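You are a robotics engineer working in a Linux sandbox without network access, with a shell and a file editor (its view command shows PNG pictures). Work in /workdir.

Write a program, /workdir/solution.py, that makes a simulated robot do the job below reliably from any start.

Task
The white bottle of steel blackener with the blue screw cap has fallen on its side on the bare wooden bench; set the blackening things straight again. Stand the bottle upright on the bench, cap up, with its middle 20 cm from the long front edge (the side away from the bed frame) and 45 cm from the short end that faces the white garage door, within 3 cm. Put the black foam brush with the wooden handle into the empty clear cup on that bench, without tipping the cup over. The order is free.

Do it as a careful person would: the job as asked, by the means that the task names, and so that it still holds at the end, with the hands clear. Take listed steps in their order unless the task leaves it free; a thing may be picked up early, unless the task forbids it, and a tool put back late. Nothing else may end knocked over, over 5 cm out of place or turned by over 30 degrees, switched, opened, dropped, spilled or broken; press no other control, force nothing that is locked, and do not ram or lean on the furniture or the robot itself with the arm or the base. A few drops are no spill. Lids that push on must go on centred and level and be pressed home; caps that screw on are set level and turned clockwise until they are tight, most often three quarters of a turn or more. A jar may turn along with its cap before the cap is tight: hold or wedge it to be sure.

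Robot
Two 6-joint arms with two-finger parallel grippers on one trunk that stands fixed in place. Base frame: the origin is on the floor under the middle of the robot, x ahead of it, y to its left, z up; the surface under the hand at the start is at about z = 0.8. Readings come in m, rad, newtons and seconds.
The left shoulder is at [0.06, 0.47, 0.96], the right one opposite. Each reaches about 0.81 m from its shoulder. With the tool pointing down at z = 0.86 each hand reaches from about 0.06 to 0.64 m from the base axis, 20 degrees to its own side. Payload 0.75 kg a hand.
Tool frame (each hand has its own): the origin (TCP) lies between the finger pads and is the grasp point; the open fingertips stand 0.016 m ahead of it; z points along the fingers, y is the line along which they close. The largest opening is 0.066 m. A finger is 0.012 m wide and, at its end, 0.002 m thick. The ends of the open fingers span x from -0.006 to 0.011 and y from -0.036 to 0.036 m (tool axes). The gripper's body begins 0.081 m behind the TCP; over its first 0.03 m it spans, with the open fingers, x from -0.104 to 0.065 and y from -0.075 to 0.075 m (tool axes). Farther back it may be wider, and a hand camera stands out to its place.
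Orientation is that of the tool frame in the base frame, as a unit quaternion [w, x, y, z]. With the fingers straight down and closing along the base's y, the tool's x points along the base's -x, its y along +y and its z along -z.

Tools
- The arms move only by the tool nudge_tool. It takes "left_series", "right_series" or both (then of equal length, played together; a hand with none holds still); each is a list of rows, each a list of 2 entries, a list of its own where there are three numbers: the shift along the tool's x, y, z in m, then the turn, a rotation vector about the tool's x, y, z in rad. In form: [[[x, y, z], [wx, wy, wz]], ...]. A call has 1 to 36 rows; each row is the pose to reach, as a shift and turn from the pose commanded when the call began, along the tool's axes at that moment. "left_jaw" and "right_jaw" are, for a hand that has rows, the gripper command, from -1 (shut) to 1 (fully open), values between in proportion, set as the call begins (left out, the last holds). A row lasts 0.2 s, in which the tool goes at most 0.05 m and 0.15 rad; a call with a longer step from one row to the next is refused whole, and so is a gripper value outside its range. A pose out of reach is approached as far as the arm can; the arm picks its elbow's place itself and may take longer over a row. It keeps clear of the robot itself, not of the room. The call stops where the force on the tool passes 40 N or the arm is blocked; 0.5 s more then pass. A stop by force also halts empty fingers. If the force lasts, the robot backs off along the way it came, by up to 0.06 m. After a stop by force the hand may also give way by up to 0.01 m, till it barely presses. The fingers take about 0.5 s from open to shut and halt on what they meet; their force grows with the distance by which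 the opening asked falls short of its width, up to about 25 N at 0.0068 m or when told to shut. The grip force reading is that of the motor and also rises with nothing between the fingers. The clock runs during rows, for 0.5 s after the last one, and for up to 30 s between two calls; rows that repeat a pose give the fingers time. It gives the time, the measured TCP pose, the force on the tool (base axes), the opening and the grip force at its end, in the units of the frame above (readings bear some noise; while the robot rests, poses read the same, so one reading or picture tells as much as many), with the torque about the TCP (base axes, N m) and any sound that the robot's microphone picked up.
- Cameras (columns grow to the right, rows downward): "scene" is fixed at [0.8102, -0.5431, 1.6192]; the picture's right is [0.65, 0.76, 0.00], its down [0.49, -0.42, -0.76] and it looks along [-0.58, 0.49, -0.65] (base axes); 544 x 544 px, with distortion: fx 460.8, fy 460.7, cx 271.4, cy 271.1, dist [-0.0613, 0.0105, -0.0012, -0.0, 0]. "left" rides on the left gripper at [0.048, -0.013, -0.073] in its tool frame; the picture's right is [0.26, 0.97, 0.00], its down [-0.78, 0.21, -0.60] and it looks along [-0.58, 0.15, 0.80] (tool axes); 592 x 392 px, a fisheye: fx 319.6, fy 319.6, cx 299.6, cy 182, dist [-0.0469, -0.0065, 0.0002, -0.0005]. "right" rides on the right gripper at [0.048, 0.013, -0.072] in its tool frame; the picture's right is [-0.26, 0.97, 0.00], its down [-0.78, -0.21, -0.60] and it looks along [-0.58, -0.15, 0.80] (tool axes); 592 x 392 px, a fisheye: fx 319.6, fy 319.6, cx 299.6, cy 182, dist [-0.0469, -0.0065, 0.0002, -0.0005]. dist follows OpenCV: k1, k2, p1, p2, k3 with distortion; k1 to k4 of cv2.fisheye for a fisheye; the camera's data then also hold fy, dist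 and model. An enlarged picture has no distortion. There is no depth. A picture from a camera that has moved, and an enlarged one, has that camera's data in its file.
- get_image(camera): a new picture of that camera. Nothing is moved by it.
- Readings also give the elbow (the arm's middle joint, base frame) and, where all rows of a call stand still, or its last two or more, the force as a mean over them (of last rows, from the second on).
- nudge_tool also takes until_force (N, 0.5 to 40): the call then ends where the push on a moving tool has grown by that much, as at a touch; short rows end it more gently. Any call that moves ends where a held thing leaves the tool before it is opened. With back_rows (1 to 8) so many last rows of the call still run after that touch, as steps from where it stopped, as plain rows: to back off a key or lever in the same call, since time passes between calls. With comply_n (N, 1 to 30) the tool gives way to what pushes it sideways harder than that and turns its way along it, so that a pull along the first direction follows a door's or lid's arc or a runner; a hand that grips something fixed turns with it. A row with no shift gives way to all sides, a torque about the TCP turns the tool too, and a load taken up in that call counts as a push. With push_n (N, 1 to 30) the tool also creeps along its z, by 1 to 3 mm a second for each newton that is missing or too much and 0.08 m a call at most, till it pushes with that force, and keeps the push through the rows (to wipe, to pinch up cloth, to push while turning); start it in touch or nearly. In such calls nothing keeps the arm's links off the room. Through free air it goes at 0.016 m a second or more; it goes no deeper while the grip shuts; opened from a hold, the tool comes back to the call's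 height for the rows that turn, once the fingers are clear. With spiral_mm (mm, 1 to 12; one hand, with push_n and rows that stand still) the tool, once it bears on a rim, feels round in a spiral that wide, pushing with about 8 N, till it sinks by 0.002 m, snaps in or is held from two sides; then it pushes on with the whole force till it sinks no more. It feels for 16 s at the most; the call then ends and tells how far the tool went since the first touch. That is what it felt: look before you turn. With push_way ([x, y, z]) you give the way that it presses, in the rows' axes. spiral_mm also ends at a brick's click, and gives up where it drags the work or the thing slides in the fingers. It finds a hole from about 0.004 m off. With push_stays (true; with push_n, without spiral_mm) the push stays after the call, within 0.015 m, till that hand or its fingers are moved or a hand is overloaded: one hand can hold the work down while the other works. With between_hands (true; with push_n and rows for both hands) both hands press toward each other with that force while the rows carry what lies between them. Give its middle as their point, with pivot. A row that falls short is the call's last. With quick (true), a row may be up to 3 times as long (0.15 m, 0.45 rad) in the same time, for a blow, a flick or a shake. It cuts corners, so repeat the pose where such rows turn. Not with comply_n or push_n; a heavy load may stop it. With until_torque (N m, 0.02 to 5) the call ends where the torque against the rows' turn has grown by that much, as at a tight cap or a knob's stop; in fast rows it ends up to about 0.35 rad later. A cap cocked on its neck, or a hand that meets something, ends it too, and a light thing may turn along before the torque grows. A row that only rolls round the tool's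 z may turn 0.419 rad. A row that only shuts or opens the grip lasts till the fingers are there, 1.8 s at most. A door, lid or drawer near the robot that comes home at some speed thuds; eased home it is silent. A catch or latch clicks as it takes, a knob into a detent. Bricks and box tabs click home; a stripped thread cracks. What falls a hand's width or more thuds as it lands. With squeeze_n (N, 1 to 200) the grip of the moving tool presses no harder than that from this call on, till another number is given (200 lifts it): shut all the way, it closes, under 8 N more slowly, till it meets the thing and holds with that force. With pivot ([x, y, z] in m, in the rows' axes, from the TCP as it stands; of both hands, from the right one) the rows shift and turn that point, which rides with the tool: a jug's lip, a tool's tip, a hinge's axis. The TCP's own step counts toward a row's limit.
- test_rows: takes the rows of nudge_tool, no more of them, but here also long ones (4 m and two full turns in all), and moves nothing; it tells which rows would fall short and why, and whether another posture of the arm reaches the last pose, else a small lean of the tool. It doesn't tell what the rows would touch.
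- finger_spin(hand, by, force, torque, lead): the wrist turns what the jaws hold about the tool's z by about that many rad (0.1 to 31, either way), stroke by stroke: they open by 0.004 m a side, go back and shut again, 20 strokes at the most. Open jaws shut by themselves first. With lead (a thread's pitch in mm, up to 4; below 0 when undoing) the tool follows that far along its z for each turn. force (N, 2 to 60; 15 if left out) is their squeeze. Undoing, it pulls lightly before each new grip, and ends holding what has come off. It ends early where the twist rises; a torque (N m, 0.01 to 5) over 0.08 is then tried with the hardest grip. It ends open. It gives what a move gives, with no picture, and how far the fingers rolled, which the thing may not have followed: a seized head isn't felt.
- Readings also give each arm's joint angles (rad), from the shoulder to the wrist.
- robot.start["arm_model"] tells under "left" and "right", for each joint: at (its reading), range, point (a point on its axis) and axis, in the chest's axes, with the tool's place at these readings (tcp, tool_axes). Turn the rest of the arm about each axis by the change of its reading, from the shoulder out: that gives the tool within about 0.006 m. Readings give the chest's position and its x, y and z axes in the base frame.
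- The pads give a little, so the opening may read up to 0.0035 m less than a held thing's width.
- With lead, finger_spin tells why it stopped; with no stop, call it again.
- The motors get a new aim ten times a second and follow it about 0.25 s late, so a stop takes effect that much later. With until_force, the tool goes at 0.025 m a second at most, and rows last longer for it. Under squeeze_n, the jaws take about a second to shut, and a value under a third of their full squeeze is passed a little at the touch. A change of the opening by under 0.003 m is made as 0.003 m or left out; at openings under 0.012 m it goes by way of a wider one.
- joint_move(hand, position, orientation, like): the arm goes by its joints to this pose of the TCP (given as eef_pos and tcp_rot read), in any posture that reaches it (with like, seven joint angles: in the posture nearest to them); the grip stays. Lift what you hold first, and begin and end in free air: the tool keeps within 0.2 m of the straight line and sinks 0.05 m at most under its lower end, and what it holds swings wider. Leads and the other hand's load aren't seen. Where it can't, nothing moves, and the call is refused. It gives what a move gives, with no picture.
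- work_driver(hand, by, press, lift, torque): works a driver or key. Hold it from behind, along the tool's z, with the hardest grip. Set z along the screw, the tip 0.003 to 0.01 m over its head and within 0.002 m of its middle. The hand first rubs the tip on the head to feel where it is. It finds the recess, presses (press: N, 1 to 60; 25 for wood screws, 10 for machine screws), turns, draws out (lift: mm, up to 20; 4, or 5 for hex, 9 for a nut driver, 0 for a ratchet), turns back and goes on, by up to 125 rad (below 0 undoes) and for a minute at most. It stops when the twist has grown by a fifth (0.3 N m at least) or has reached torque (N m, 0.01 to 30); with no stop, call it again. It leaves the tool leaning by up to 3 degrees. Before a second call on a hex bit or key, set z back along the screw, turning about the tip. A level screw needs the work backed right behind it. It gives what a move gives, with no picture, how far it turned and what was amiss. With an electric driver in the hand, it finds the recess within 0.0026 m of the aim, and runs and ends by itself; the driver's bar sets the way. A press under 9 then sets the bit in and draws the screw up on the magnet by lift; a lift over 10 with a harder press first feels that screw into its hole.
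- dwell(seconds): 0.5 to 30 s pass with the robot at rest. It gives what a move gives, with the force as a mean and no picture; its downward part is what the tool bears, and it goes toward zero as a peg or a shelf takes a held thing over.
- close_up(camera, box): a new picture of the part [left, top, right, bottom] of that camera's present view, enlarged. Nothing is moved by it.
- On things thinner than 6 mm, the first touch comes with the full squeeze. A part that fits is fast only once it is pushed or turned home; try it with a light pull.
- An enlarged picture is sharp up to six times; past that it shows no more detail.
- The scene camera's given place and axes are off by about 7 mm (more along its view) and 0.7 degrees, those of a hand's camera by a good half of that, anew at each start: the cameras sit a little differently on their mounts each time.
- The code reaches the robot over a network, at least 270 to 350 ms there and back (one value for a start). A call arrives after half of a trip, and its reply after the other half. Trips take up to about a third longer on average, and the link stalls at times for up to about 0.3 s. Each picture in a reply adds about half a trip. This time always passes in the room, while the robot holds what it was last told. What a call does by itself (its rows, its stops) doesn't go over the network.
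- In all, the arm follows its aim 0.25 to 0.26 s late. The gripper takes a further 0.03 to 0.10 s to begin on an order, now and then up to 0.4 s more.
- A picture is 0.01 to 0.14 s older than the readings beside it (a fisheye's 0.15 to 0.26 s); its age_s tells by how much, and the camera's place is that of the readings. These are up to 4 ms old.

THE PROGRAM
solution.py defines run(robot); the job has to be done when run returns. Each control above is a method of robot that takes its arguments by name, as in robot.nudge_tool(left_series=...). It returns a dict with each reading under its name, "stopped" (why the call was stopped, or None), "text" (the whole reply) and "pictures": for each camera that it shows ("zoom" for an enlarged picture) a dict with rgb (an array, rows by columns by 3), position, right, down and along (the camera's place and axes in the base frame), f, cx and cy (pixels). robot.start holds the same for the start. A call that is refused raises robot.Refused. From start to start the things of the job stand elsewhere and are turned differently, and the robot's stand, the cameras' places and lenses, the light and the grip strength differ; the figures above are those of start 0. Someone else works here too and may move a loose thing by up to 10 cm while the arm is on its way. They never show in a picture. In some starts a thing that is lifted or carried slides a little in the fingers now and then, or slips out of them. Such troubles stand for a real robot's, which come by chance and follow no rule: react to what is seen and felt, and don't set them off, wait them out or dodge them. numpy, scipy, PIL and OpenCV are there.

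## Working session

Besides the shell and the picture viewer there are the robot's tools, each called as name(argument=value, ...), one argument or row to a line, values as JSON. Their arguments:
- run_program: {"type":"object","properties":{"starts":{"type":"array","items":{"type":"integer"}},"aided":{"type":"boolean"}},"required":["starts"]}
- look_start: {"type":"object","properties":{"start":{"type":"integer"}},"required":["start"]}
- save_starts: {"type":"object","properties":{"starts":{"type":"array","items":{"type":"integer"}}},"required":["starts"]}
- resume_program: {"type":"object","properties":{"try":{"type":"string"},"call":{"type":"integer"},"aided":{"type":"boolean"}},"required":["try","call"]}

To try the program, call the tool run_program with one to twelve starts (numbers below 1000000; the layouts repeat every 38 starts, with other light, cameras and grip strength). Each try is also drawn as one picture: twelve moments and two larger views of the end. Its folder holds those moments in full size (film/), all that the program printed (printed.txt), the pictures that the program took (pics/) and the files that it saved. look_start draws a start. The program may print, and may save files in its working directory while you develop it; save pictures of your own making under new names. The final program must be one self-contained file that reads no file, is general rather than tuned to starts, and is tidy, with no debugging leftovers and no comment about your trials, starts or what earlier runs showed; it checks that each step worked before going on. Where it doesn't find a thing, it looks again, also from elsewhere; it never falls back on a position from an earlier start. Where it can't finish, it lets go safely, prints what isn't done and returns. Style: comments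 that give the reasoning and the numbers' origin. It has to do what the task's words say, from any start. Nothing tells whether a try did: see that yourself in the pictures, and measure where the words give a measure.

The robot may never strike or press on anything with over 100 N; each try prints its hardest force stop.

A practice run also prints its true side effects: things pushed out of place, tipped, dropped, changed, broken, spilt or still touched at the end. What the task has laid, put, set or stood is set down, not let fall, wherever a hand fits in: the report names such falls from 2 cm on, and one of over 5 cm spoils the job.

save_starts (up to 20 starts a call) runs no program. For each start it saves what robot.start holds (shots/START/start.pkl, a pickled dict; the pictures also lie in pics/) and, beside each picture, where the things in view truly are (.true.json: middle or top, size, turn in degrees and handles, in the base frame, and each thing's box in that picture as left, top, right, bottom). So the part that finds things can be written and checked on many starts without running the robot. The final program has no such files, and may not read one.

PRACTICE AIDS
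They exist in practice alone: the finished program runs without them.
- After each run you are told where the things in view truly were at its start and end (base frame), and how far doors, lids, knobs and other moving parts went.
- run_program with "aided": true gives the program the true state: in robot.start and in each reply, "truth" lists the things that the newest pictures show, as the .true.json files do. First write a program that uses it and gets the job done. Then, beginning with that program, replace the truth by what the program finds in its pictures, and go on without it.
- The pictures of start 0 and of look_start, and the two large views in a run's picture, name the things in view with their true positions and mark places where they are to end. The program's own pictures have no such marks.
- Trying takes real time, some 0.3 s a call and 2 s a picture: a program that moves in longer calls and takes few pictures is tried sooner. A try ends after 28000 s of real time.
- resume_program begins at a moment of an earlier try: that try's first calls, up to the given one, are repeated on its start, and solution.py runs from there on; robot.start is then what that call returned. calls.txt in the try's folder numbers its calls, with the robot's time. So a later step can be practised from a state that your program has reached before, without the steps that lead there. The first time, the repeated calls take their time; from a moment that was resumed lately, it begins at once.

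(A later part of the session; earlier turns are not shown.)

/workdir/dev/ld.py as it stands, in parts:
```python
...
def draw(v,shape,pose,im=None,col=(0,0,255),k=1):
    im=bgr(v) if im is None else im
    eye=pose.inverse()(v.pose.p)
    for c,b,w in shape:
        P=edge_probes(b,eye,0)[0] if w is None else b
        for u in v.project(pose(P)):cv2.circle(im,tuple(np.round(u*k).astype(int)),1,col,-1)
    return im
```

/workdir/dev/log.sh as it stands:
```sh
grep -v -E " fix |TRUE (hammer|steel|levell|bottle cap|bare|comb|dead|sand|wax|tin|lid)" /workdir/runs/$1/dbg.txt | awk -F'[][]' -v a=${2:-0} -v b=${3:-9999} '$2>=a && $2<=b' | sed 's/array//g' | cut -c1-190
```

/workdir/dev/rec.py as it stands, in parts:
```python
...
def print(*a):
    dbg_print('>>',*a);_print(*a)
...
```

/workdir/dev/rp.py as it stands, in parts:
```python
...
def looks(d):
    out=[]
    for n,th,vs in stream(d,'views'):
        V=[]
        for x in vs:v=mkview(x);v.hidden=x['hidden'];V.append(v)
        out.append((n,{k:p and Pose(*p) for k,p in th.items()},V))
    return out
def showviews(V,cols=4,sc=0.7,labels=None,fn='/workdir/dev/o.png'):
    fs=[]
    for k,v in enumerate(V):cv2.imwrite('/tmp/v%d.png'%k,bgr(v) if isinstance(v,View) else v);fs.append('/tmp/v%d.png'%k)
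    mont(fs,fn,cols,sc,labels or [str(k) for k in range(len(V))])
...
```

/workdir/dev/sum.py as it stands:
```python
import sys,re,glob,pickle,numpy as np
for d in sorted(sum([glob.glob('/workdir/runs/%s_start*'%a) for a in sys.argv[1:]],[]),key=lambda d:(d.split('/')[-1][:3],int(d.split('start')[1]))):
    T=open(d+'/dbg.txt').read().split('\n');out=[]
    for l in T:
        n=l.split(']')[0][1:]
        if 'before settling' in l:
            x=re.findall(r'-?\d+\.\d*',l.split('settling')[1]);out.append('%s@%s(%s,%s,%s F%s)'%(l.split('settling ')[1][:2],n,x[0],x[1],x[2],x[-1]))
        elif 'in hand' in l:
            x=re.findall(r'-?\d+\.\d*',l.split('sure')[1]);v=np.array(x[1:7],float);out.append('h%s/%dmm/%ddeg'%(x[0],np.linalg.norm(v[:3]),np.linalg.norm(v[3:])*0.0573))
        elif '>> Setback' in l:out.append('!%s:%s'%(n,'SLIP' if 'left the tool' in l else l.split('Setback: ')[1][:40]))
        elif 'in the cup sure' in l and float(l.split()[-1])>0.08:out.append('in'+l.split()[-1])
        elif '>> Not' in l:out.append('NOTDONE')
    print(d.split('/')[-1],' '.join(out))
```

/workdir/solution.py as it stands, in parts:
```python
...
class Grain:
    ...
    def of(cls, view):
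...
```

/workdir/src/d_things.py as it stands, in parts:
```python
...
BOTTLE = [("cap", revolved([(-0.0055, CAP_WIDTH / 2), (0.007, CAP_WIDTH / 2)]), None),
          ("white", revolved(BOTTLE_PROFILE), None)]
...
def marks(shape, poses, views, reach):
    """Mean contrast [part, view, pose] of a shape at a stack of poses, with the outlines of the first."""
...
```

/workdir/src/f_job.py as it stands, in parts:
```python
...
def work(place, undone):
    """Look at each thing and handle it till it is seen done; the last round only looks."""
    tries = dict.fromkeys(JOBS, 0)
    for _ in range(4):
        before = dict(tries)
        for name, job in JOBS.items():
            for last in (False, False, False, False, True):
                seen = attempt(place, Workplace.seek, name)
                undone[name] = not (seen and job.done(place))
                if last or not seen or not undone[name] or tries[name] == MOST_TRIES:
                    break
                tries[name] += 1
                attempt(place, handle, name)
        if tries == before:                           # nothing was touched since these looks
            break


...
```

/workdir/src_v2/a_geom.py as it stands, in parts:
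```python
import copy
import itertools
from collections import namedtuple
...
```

```bash
cd /workdir; python dev/sum.py 018; grep -h "placed" runs/018_start*/dbg.txt; grep -h maxrss runs/018_start*/dbg.txt; sh dev/log.sh 018_start15 40 75
```

```text
018_start14 bo@44(0.6,0.1,0.1 F5.7) h0.55/6mm/4deg h0.56/1mm/1deg !82:the brush has been moved br@110(0.5,-0.7,3.8 F10.7) h0.78/3mm/3deg in0.87 in0.93
018_start15 bo@43(0.7,-0.4,0.7 F4.6) !45:SLIP bo@75(-0.4,-1.1,1.3 F5.9) h0.41/8mm/1deg h0.43/3mm/1deg br@119(-1.2,-2.1,2.6 F14.4) h0.82/6mm/5deg in0.75 in0.83
018_start27 bo@45(-0.9,0.5,-1.1 F5.4) h0.52/10mm/3deg h0.54/4mm/4deg br@90(-0.1,-0.1,0.7 F9.4) br@126(-0.3,-0.5,2.7 F6.4) h0.76/6mm/2deg in0.89 in0.81
018_start30 bo@45(2.2,-1.,1.9 F4.2) h0.44/7mm/11deg h0.53/2mm/1deg br@93(0.4,-0.5,2. F8.4) h0.79/2mm/2deg in0.89 in0.94
018_start31 bo@46(-0.1,1.,-1.2 F4.7) h0.50/5mm/3deg h0.52/10mm/3deg h0.51/2mm/0deg br@95(0.8,-0.3,0.6 F6.4) h0.70/5mm/1deg in0.56 in0.84
018_start32 bo@44(0.,-0.3,-0.3 F3.1) h0.54/12mm/11deg h0.51/8mm/2deg h0.54/2mm/1deg !86:the brush has been moved br@115(-0.3,0.7,1.7 F12.0) h0.76/7mm/3deg in0.74 in0.74
[18]    placed [0, 1, 2, 3, 4, 5, 6, 7, 8, 9]
[18]    placed [0, 1, 2, 3, 4, 5, 6, 7, 8, 9]
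[18]    placed [0, 1, 2, 3, 4, 5, 6, 7, 8, 9]
[18]    placed [0, 1, 2, 3, 4, 5, 6, 7, 8, 9]
[18]    placed [0, 1, 2, 3, 4, 5, 6, 7, 8, 9]
[18]    placed [0, 1, 2, 3, 4, 5, 6, 7, 8, 9]
[143] maxrss MB 544 cpu 95.832311
[152] maxrss MB 588 cpu 97.723228
[157] maxrss MB 563 cpu 100.464724
[125] maxrss MB 558 cpu 83.558033
[135] maxrss MB 523 cpu 88.702175
[148] maxrss MB 545 cpu 94.189919
[40]    bottle sure 0.41 (([0.57 , 0.252, 0.835]), ([ 0.02, -1.  ,  0.  ]))
[40]    old place [[0.52, 0.3], [0.89, 0.04]]
[43]    bottle sure 0.42 (([0.57 , 0.252, 0.835]), ([ 0.02, -1.  ,  0.  ]))
[43]    before settling bottle [ 0.7 -0.4  0.7  1.2 -1.1  2.5] [-13.5, 2.9, 4.6]
[43]    at grasp [ 0.7 -0.4  0.7  1.2 -1.1  2.5]
[44]       TRUE blackener bottle [0.575, 0.166, 0.835] 0.0 90
[44]    gap 0.0315
[45] STOP stopped in row 12 (left hand): the held thing left the tool; the commanded pose is now the measured one
[45]       TRUE blackener bottle [0.561, 0.194, 0.835] -8.0 90
[45] >> Setback: the robot stopped: stopped in row 12 (left hand): the held thing left the tool; the commanded pose is now the measured one
[54]    bottle sure 0.79 (([0.571, 0.276, 0.835]), ([-0.13, -0.99,  0.  ]))
[54]    bottle off [ 0.019 -0.029  0.035]
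[54]    plan bottle 1.08 left 45.0 True -15.0 1
[59]    bottle sure 0.66 (([0.571, 0.276, 0.835]), ([-0.13, -0.99,  0.  ]))
[59]    plan bottle 0.50 left 45.0 True -15.0 1
[62]    bottle sure 0.44 (([0.571, 0.277, 0.835]), ([-0.14, -0.99,  0.  ]))
[62]    plan bottle 0.50 left 45.0 True -15.0 1
[66]    bottle sure 0.44 (([0.571, 0.277, 0.835]), ([-0.14, -0.99,  0.  ]))
[69]    bottle sure 0.42 (([0.572, 0.279, 0.835]), ([-0.16, -0.99,  0.  ]))
[72]    bottle sure 0.33 (([0.571, 0.277, 0.835]), ([-0.15, -0.99,  0.  ]))
[72]    old place [[0.22, 0.37], [0.84, 0.03]]
[75]    bottle sure 0.31 (([0.57 , 0.277, 0.835]), ([-0.14, -0.99,  0.  ]))
[75]    old place [[0.22, 0.32], [0.83, -0.0]]
[75]    before settling bottle [-0.4 -1.1  1.3  3.4  0.  -4.3] [5.6, 0.4, 5.9]
[75]    at grasp [-0.4 -1.1  1.3  3.4  0.  -4.3]
```

run_program(
  starts=[33,34,35,36,37,0],
  aided=true,
)

```text
start 33: the program ran to its end; ended at 299 s after 125 calls; force stops 0; side effects: none; picture: runs/019_start33/film.png
truly, at the start (base frame, m): blackener bottle middle [0.473, 0.167, 0.835], turned 1.0 degrees; foam brush middle [0.325, -0.129, 0.808], turned 117.0 degrees; mixing cup middle [0.462, -0.238, 0.862], turned -82.0 degrees; bottle cap middle [0.473, 0.246, 0.835], turned 1.0 degrees; hammer-in insert middle [0.58, -0.45, 0.819], turned -83.0 degrees; hammer-in insert middle [0.57, -0.37, 0.819], turned -102.0 degrees
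truly, at the end (base frame, m): blackener bottle middle [0.456, 0.299, 0.884], turned -92.0 degrees; foam brush middle [0.485, -0.253, 0.887], turned 146.0 degrees; mixing cup middle [0.462, -0.238, 0.862], turned -82.0 degrees; bottle cap middle [0.456, 0.299, 0.963], turned -92.0 degrees; hammer-in insert middle [0.58, -0.45, 0.819], turned -83.0 degrees; hammer-in insert middle [0.57, -0.37, 0.819], turned -102.0 degrees
Done: the bottle stands on its place and the brush is in the cup.

start 34: the program ran to its end; ended at 351 s after 156 calls; force stops 0; side effects: none; picture: runs/019_start34/film.png
truly, at the start (base frame, m): blackener bottle middle [0.523, 0.167, 0.835], turned 1.0 degrees; bare bench top top [0.705, 0.085, 0.8], turned -90.0 degrees; foam brush middle [0.353, -0.141, 0.808], turned 120.0 degrees; mixing cup middle [0.501, -0.195, 0.862], turned -98.0 degrees
truly, at the end (base frame, m): blackener bottle middle [0.506, 0.297, 0.884], turned -93.0 degrees; bare bench top top [0.705, 0.085, 0.8], turned -90.0 degrees; foam brush middle [0.517, -0.172, 0.887], turned -115.0 degrees; mixing cup middle [0.501, -0.195, 0.862], turned -98.0 degrees; bottle cap middle [0.506, 0.297, 0.963], turned -93.0 degrees
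Done: the bottle stands on its place and the brush is in the cup.

start 35: the program ran to its end; ended at 286 s after 121 calls; force stops 0; side effects: none; picture: runs/019_start35/film.png
truly, at the start (base frame, m): blackener bottle middle [0.423, 0.167, 0.835], turned 1.0 degrees; foam brush middle [0.308, -0.152, 0.808], turned -106.0 degrees; mixing cup middle [0.537, -0.041, 0.862], turned -100.0 degrees; levelling foot middle [0.59, 0.08, 1.017], turned -90.0 degrees; steel centre leg middle [0.415, 0.005, 0.9], turned -90.0 degrees; hammer-in insert middle [0.59, 0.08, 0.991], turned -90.0 degrees; hammer-in insert middle [0.53, -0.45, 0.819], turned -83.0 degrees; hammer-in insert middle [0.52, -0.37, 0.819], turned -102.0 degrees; bottle cap middle [0.423, 0.246, 0.835], turned 1.0 degrees; hammer-in insert middle [0.53, -0.29, 0.819], turned -70.0 degrees
truly, at the end (base frame, m): blackener bottle middle [0.406, 0.298, 0.884], turned -77.0 degrees; foam brush middle [0.539, -0.013, 0.888], turned -98.0 degrees; mixing cup middle [0.537, -0.041, 0.862], turned -101.0 degrees; bottle cap middle [0.406, 0.298, 0.963], turned -77.0 degrees; hammer-in insert middle [0.53, -0.45, 0.819], turned -83.0 degrees; hammer-in insert middle [0.52, -0.37, 0.819], turned -102.0 degrees; blackened steel plate middle [0.54, 0.45, 0.805], turned -90.0 degrees; hammer-in insert middle [0.53, -0.29, 0.819], turned -70.0 degrees
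truly, parts that move: degreaser spray trigger turns from 0 (shut) to 20 (open) degrees: -0 at the start, -0 to -0 on the way, -0 at the end
Done: the bottle stands on its place and the brush is in the cup.

start 36: the program ran to its end; ended at 375 s after 162 calls; force stops 0; side effects: none; picture: runs/019_start36/film.png
truly, at the start (base frame, m): blackener bottle middle [0.573, 0.217, 0.835], turned 1.0 degrees; bare bench top top [0.755, 0.135, 0.8], turned -90.0 degrees; foam brush middle [0.424, 0.072, 0.808], turned -116.0 degrees; mixing cup middle [0.501, -0.112, 0.862], turned 94.0 degrees; steel centre leg middle [0.565, 0.055, 0.9], turned -90.0 degrees
truly, at the end (base frame, m): blackener bottle middle [0.557, 0.348, 0.884], turned -92.0 degrees; bare bench top top [0.755, 0.135, 0.8], turned -90.0 degrees; foam brush middle [0.476, -0.103, 0.885], turned -35.0 degrees; mixing cup middle [0.501, -0.112, 0.862], turned 94.0 degrees; bottle cap middle [0.557, 0.348, 0.963], turned -92.0 degrees
Done: the bottle stands on its place and the brush is in the cup.

start 37: the program ran to its end; ended at 285 s after 127 calls; force stops 0; side effects: none; picture: runs/019_start37/film.png
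truly, at the start (base frame, m): blackener bottle middle [0.573, 0.167, 0.835], turned 1.0 degrees; bare bench top top [0.755, 0.085, 0.8], turned -90.0 degrees; foam brush middle [0.38, -0.161, 0.808], turned 95.0 degrees; mixing cup middle [0.569, -0.179, 0.862], turned -176.0 degrees
truly, at the end (base frame, m): blackener bottle middle [0.556, 0.305, 0.884], turned -111.0 degrees; bare bench top top [0.755, 0.085, 0.8], turned -90.0 degrees; foam brush middle [0.596, -0.176, 0.891], turned -175.0 degrees; mixing cup middle [0.569, -0.179, 0.862], turned -176.0 degrees; bottle cap middle [0.556, 0.305, 0.963], turned -111.0 degrees
Done: the bottle stands on its place and the brush is in the cup.

start 0: the program ran to its end; ended at 504 s after 222 calls; force stops 0; side effects: none; picture: runs/019_start0/film.png
truly, at the start (base frame, m): blackener bottle middle [0.473, 0.167, 0.835], turned 1.0 degrees; bare bench top top [0.655, 0.085, 0.8], turned -90.0 degrees; foam brush middle [0.331, -0.151, 0.808], turned 70.0 degrees; mixing cup middle [0.465, -0.217, 0.862], turned 89.0 degrees; bottle cap middle [0.473, 0.246, 0.835], turned 1.0 degrees; hammer-in insert middle [0.58, -0.45, 0.819], turned -83.0 degrees; hammer-in insert middle [0.57, -0.37, 0.819], turned -102.0 degrees
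truly, at the end (base frame, m): blackener bottle middle [0.454, 0.298, 0.884], turned -71.0 degrees; bare bench top top [0.655, 0.085, 0.8], turned -90.0 degrees; foam brush middle [0.492, -0.22, 0.887], turned 178.0 degrees; mixing cup middle [0.465, -0.217, 0.862], turned 89.0 degrees; bottle cap middle [0.454, 0.298, 0.963], turned -71.0 degrees; hammer-in insert middle [0.58, -0.45, 0.819], turned -83.0 degrees; hammer-in insert middle [0.57, -0.37, 0.819], turned -102.0 degrees
Setback: the robot stopped: stopped in row 7 (left hand): the held thing left the tool; the commanded pose is now the measured one
Setback: the robot stopped: stopped in row 18 (left hand): the held thing left the tool; the commanded pose is now the measured one
Setback: the brush has been moved
Done: the bottle stands on its place and the brush is in the cup.
```

```bash
cd /workdir; python dev/sum.py 019; grep -h "placed" runs/019_start*/dbg.txt; sh dev/log.sh 019_start0 | grep -E "TRUE|STOP|Setback|plan|down|in cup|over cup"
```

```text
019_start0 bo@44(-1.3,0.9,0. F6.0) !46:SLIP bo@75(-0.2,-0.1,0.5 F5.0) !77:SLIP bo@123(0.5,-0.1,0.9 F6.1) h0.53/3mm/11deg h0.56/1mm/0deg !159:the brush has been moved br@188(-1.1,-1.2,1.4 F9.3) h0.78/2mm/3deg in0.75 in0.77
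019_start33 bo@44(0.7,0.2,-0.2 F5.4) h0.30/11mm/7deg h0.31/3mm/7deg h0.39/3mm/1deg br@93(0.6,0.3,1.7 F13.5) h0.78/0mm/5deg in0.83 in0.62
019_start34 bo@43(0.1,-1.,-0.4 F4.5) h0.53/8mm/8deg h0.49/2mm/2deg br@88(-0.2,0.4,1.2 F6.3) br@123(1.1,-0.7,0.8 F9.0) h0.52/5mm/1deg in0.89 in0.87
019_start35 bo@44(-0.5,0.,-0.3 F5.7) h0.56/12mm/9deg h0.57/6mm/7deg br@90(0.9,0.,0.7 F5.4) h0.81/6mm/1deg in0.66 in0.97
019_start36 bo@44(0.5,1.2,0.3 F4.7) h0.59/3mm/13deg h0.56/0mm/0deg br@93(-0.6,-0.8,-0.4 F5.7) br@128(0.6,0.9,1.9 F4.1) h0.72/4mm/2deg in0.63 in0.60
019_start37 bo@46(1.7,0.,1.6 F3.9) h0.54/7mm/7deg h0.56/3mm/3deg h0.49/4mm/2deg br@95(0.9,-1.,-0.5 F6.2) h0.77/6mm/3deg in0.82 in0.72
[18]    placed [0, 1, 2, 3, 4, 5, 6, 7, 8, 9]
[18]    placed [0, 1, 2, 3, 4, 5, 6, 7, 8, 9]
[18]    placed [0, 1, 2, 3, 4, 5, 6, 7, 8, 9]
[18]    placed [0, 1, 2, 3, 4, 5, 6, 7, 8, 9]
[18]    placed [0, 1, 2, 3, 4, 5, 6, 7, 8, 9]
[18]    placed [0, 1, 2, 3, 4, 5, 6, 7, 8, 9]
[1]       TRUE blackener bottle [0.473, 0.167, 0.835] 1.0 90
[1]       TRUE foam brush [0.331, -0.151, 0.808] 70.0 0
[1]       TRUE mixing cup [0.465, -0.217, 0.862] 89.0 0
[24]    plan bottle 0.94 left 55.0 True -15.0 1
[28]    plan bottle 0.33 left 55.0 True -15.0 1
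[31]    plan bottle 0.33 left 55.0 True -15.0 1
[46] STOP stopped in row 7 (left hand): the held thing left the tool; the commanded pose is now the measured one
[46]       TRUE blackener bottle [0.468, 0.169, 0.835] 0.0 90
[46] >> Setback: the robot stopped: stopped in row 7 (left hand): the held thing left the tool; the commanded pose is now the measured one
[55]    plan bottle 0.90 left 45.0 True -15.0 1
[59]    plan bottle 0.29 left 45.0 True -15.0 1
[62]    plan bottle 0.29 left 45.0 True -15.0 1
[77] STOP stopped in row 18 (left hand): the held thing left the tool; the commanded pose is now the measured one
[77]       TRUE blackener bottle [0.47, 0.272, 0.835] -4.0 90
[77] >> Setback: the robot stopped: stopped in row 18 (left hand): the held thing left the tool; the commanded pose is now the measured one
[103]    plan bottle 0.88 left 45.0 True -15.0 1
[107]    plan bottle 0.28 left 45.0 True -15.0 1
[110]    plan bottle 0.28 left 45.0 True -15.0 1
[125]       TRUE blackener bottle [0.458, 0.311, 0.897] -70.0 10
[129]       TRUE blackener bottle [0.453, 0.302, 0.889] -71.0 1
[130]       TRUE blackener bottle [0.452, 0.301, 0.896] -71.0 1
[134]       TRUE blackener bottle [0.453, 0.3, 0.887] -71.0 1
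[134]    down [ -0.2   0.4   7.7 -13.2 -14.5   4.6]
[135]       TRUE blackener bottle [0.454, 0.298, 0.884] -71.0 0
[148]    plan brush 1.11 right 15.0 True (1, 17) 0.23
[152]    plan brush 0.51 right 15.0 True (1, 17) 0.23
[155]    plan brush 0.51 right 15.0 True (1, 17) 0.24
[157]       TRUE foam brush [0.336, -0.208, 0.808] 70.0 0
[158]       TRUE foam brush [0.336, -0.211, 0.808] 70.0 0
[159] >> Setback: the brush has been moved
[168]    plan brush 1.19 right 15.0 True (1, 18) 0.29
[172]    plan brush 0.60 right 15.0 True (1, 18) 0.29
[175]    plan brush 0.60 right 15.0 True (1, 18) 0.29
[189]       TRUE foam brush [0.338, -0.211, 0.808] 70.0 0
[190]       TRUE foam brush [0.337, -0.208, 0.864] 70.0 1
[191]       TRUE foam brush [0.485, -0.214, 1.039] -177.0 81
[192]       TRUE foam brush [0.488, -0.214, 1.042] 179.0 82
[195]       TRUE foam brush [0.489, -0.214, 1.044] 178.0 82
[195]    over cup [  3.1   2.8  -1.5   0.2 -55.5  20.9]
[196]       TRUE foam brush [0.482, -0.218, 1.019] 176.0 79
[197]       TRUE foam brush [0.482, -0.219, 0.891] 179.0 78
[197]    in cup [ 0.9 -2.5  0.5 -3.6  3.9  5. ]
[198]       TRUE foam brush [0.492, -0.22, 0.887] 178.0 72
```

View /workdir/runs/019_start0/film.png

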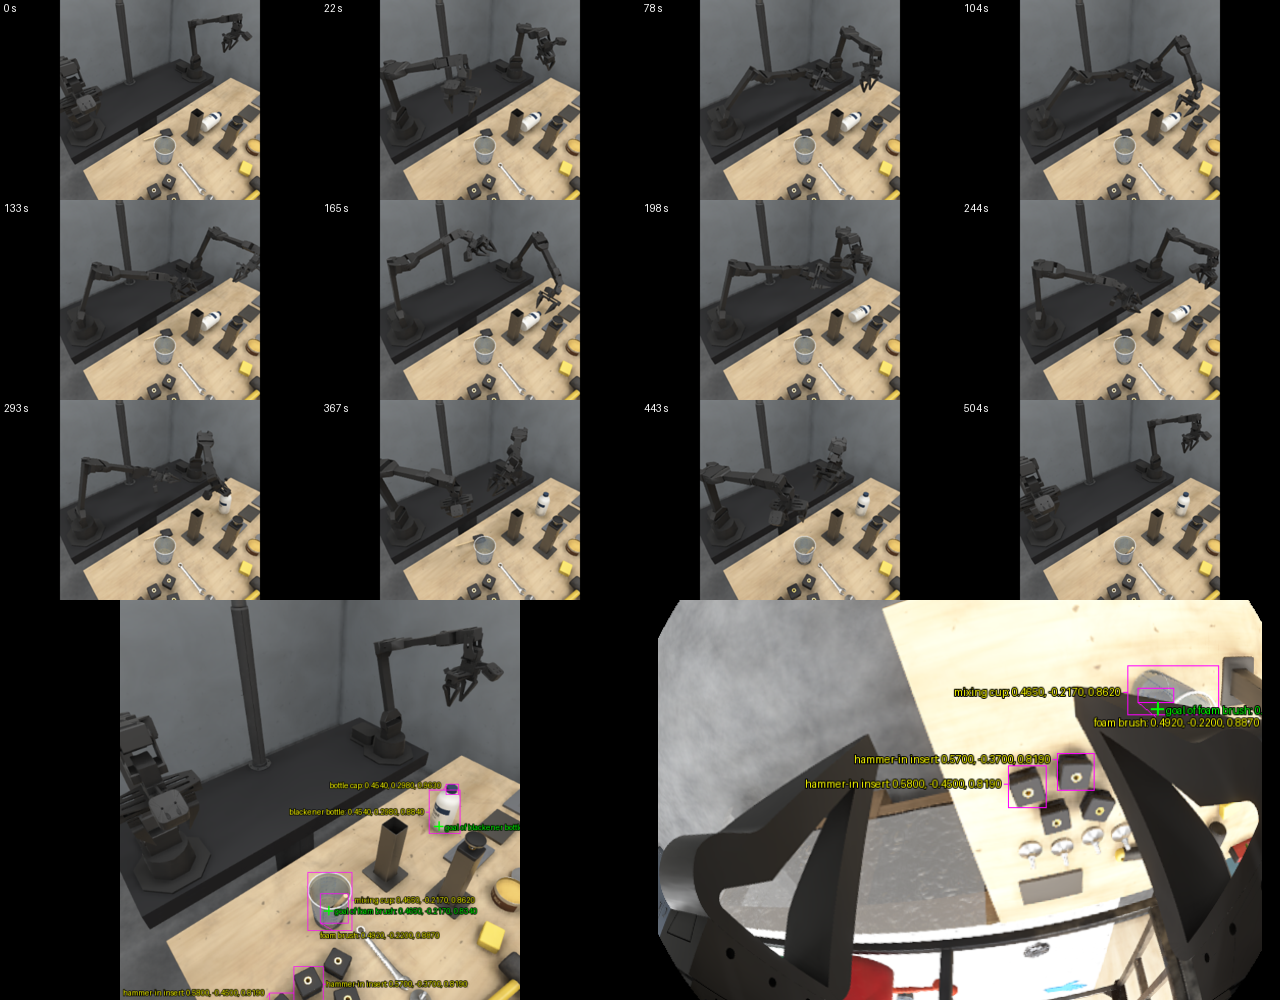

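```bash
cd /workdir && sh dev/log.sh 019_start0 77 103; cat > /tmp/a.py <<'E'
exec(open('/workdir/dev/rp.py').read())
L=looks('runs/019_start0');ims=[]
b=[th['bottle'] for n,th,V in L if n>103][0]
for n,th,V in L:
    if 77<n<=103:
        print(n,th['bottle'].p,marks(BOTTLE,b[None],V,0.003)[...,0].round(2).tolist())
        if len(ims)<6:ims+=[draw(v,BOTTLE,b) for v in V]
showviews(ims,4,0.75)
E
python /tmp/a.py; grep -h "down \[" runs/01[89]_start*/dbg.txt -B1 | grep -v "^--" | grep TRUE
```

```text
[77] STOP stopped in row 18 (left hand): the held thing left the tool; the commanded pose is now the measured one
[77]       TRUE blackener bottle [0.47, 0.272, 0.835] -4.0 90
[77] >> Setback: the robot stopped: stopped in row 18 (left hand): the held thing left the tool; the commanded pose is now the measured one
[86]    bottle sure 0.49 (([0.471, 0.356, 0.835]), ([-0.07, -1.  ,  0.  ]))
[92]    bottle sure 0.00 (([0.477, 0.299, 0.957]), ([-0.09, -0.52, -0.85]))
[97]    bottle sure 0.39 (([0.471, 0.356, 0.835]), ([-0.06, -1.  ,  0.  ]))
[103]    bottle sure 0.82 (([0.471, 0.355, 0.835]), ([-0.07, -1.  ,  0.  ]))
[103]    bottle off [0.022 0.051 0.035]
[103]    plan bottle 0.88 left 45.0 True -15.0 1
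86 [0.456 0.285 0.957] [[0.37, 0.0, 0.48], [0.91, 0.57, 0.42]]
92 [0.456 0.285 0.957] [[0.0, 0.0, 0.0, 0.0], [0.0, 0.4, 0.0, 0.0]]
97 [0.456 0.285 0.957] [[0.15, 0.48, 0.06], [0.92, 0.81, 0.28]]
103 [0.456 0.285 0.957] [[0.37, 0.96, 0.55, 0.62], [0.94, 0.93, 0.24, 0.33]]
[54]       TRUE blackener bottle [0.454, 0.354, 0.884] -75.0 1
[85]       TRUE blackener bottle [0.554, 0.302, 0.889] -100.0 1
[55]       TRUE blackener bottle [0.505, 0.252, 0.885] -106.0 1
[57]       TRUE blackener bottle [0.506, 0.35, 0.885] -91.0 3
[61]       TRUE blackener bottle [0.506, 0.247, 0.885] -107.0 2
[58]       TRUE blackener bottle [0.506, 0.25, 0.885] -105.0 2
[134]       TRUE blackener bottle [0.453, 0.3, 0.887] -71.0 1
[59]       TRUE blackener bottle [0.455, 0.3, 0.885] -92.0 1
[54]       TRUE blackener bottle [0.506, 0.299, 0.885] -93.0 1
[56]       TRUE blackener bottle [0.405, 0.298, 0.884] -77.0 0
[56]       TRUE blackener bottle [0.556, 0.348, 0.886] -92.0 1
[61]       TRUE blackener bottle [0.556, 0.301, 0.885] -111.0 2
```

View /workdir/dev/o.png

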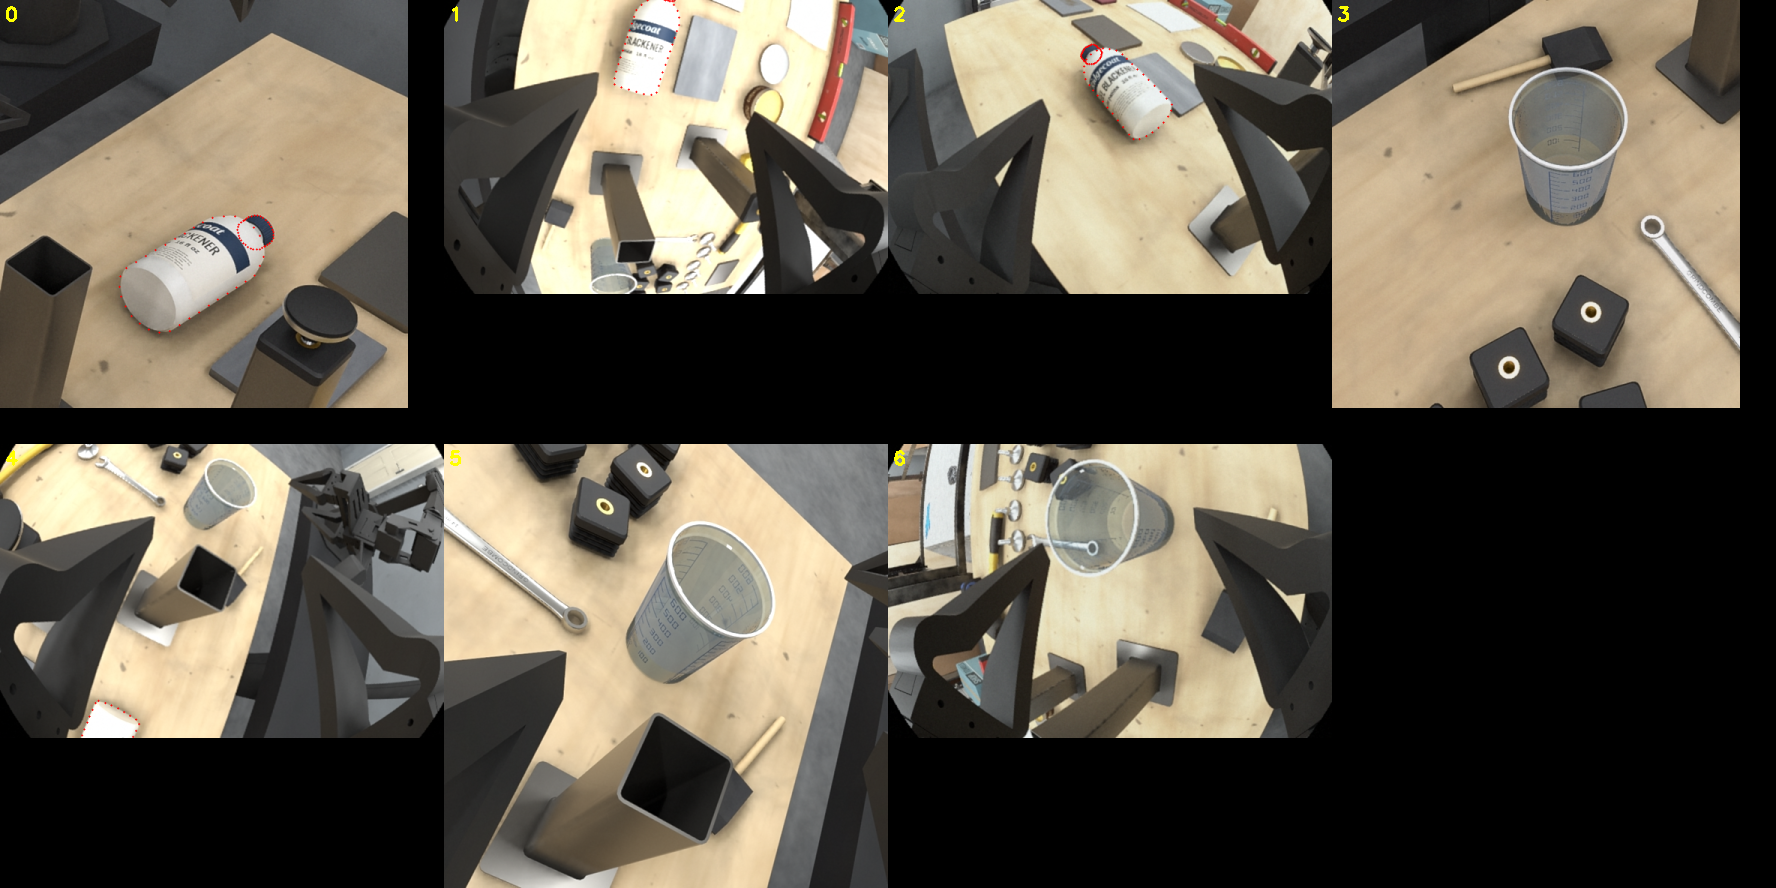

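```bash
cd /workdir && python - <<'E'
def sub(fn,a,b):
    s=open(fn).read();assert s.count(a)==1,(fn,a,s.count(a));open(fn,'w').write(s.replace(a,b))
sub('src/a_geom.py','import copy\n','''"""Stand the blackener bottle on its place on the bench, and put the foam brush into the cup.

1. Both hands look round. The wood's grain ties all pictures to one frame and calibrates the arms.
2. The bench's edges give the bottle's place. The bottle, brush and cup are found by fitting their
   outlines; whatever else stands on the bench goes into a map that the arms keep clear of.
3. Each thing is taken by its upper end, turned upright, trued up by sight and set down.
4. Each is then looked for afresh, and handled again until it is seen where it belongs.
   That also covers a thing that slips from the fingers or that someone moves.

Lengths are in m and angles in rad unless said otherwise.
"""
import copy
''')
sub('src/f_job.py','''    """Look at each thing and handle it till it is seen done; the last round only looks."""''',
'''    """Look at each thing and handle it till it is seen done, noting in `undone` what is left.

    Handling one thing may upset the other, so the rounds go on till one of them finds nothing to do.
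    """''')
E
cat > dev/final.sh <<'E'
cd /workdir; cat src/?_*.py | grep -v '#DBG' > solution.py; python -c "compile(open('solution.py').read(),'s','exec')"
E
sh dev/final.sh; wc solution.py; python -m pyflakes solution.py; python - <<'E'
import ast,re,collections
s=open('/workdir/solution.py').read();t=ast.parse(s)
names=collections.Counter(re.findall(r'[A-Za-z_]\w*',re.sub(r'#.*|"""[\s\S]*?"""','',s)))
print('once:',[n for n,c in names.items() if c==1 and (re.search(r'(def|class) %s\b'%n,s) or re.search(r'(^|[ ,.])%s(, [\w., ]+)? = '%n,s,re.M))])
print('long:',[(i+1,len(l)) for i,l in enumerate(s.split('\n')) if len(l)>120])
print([l for l in s.split('\n') if re.search(r'\b(start|trial|tries|runs?|earlier|dbg|print)\b',l) and ('#' in l or '"""' in l or 'print' in l)])
E
```

```text
 1764 11725 90122 solution.py
once: ['__getitem__', '__matmul__', '__call__', 'at_height', '__len__', 'run']
long: [(892, 123), (904, 122), (1007, 129), (1014, 134), (1458, 130), (1489, 122), (1627, 124), (1764, 125)]
['        print("Setback:", trouble)', '            views = earlier[-6:] + views              # it has not been moved, so those still count', '    """Reach in by short steps with a look after each, so as not to run into a thing that was moved; then grip."""', '        if tries == before:                           # nothing was touched since these looks', '    print("Not done: %s." % "; ".join(left) if left else "Done: the bottle stands on its place and the brush is in the cup.")']
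python3.13: No module named pyflakes
```

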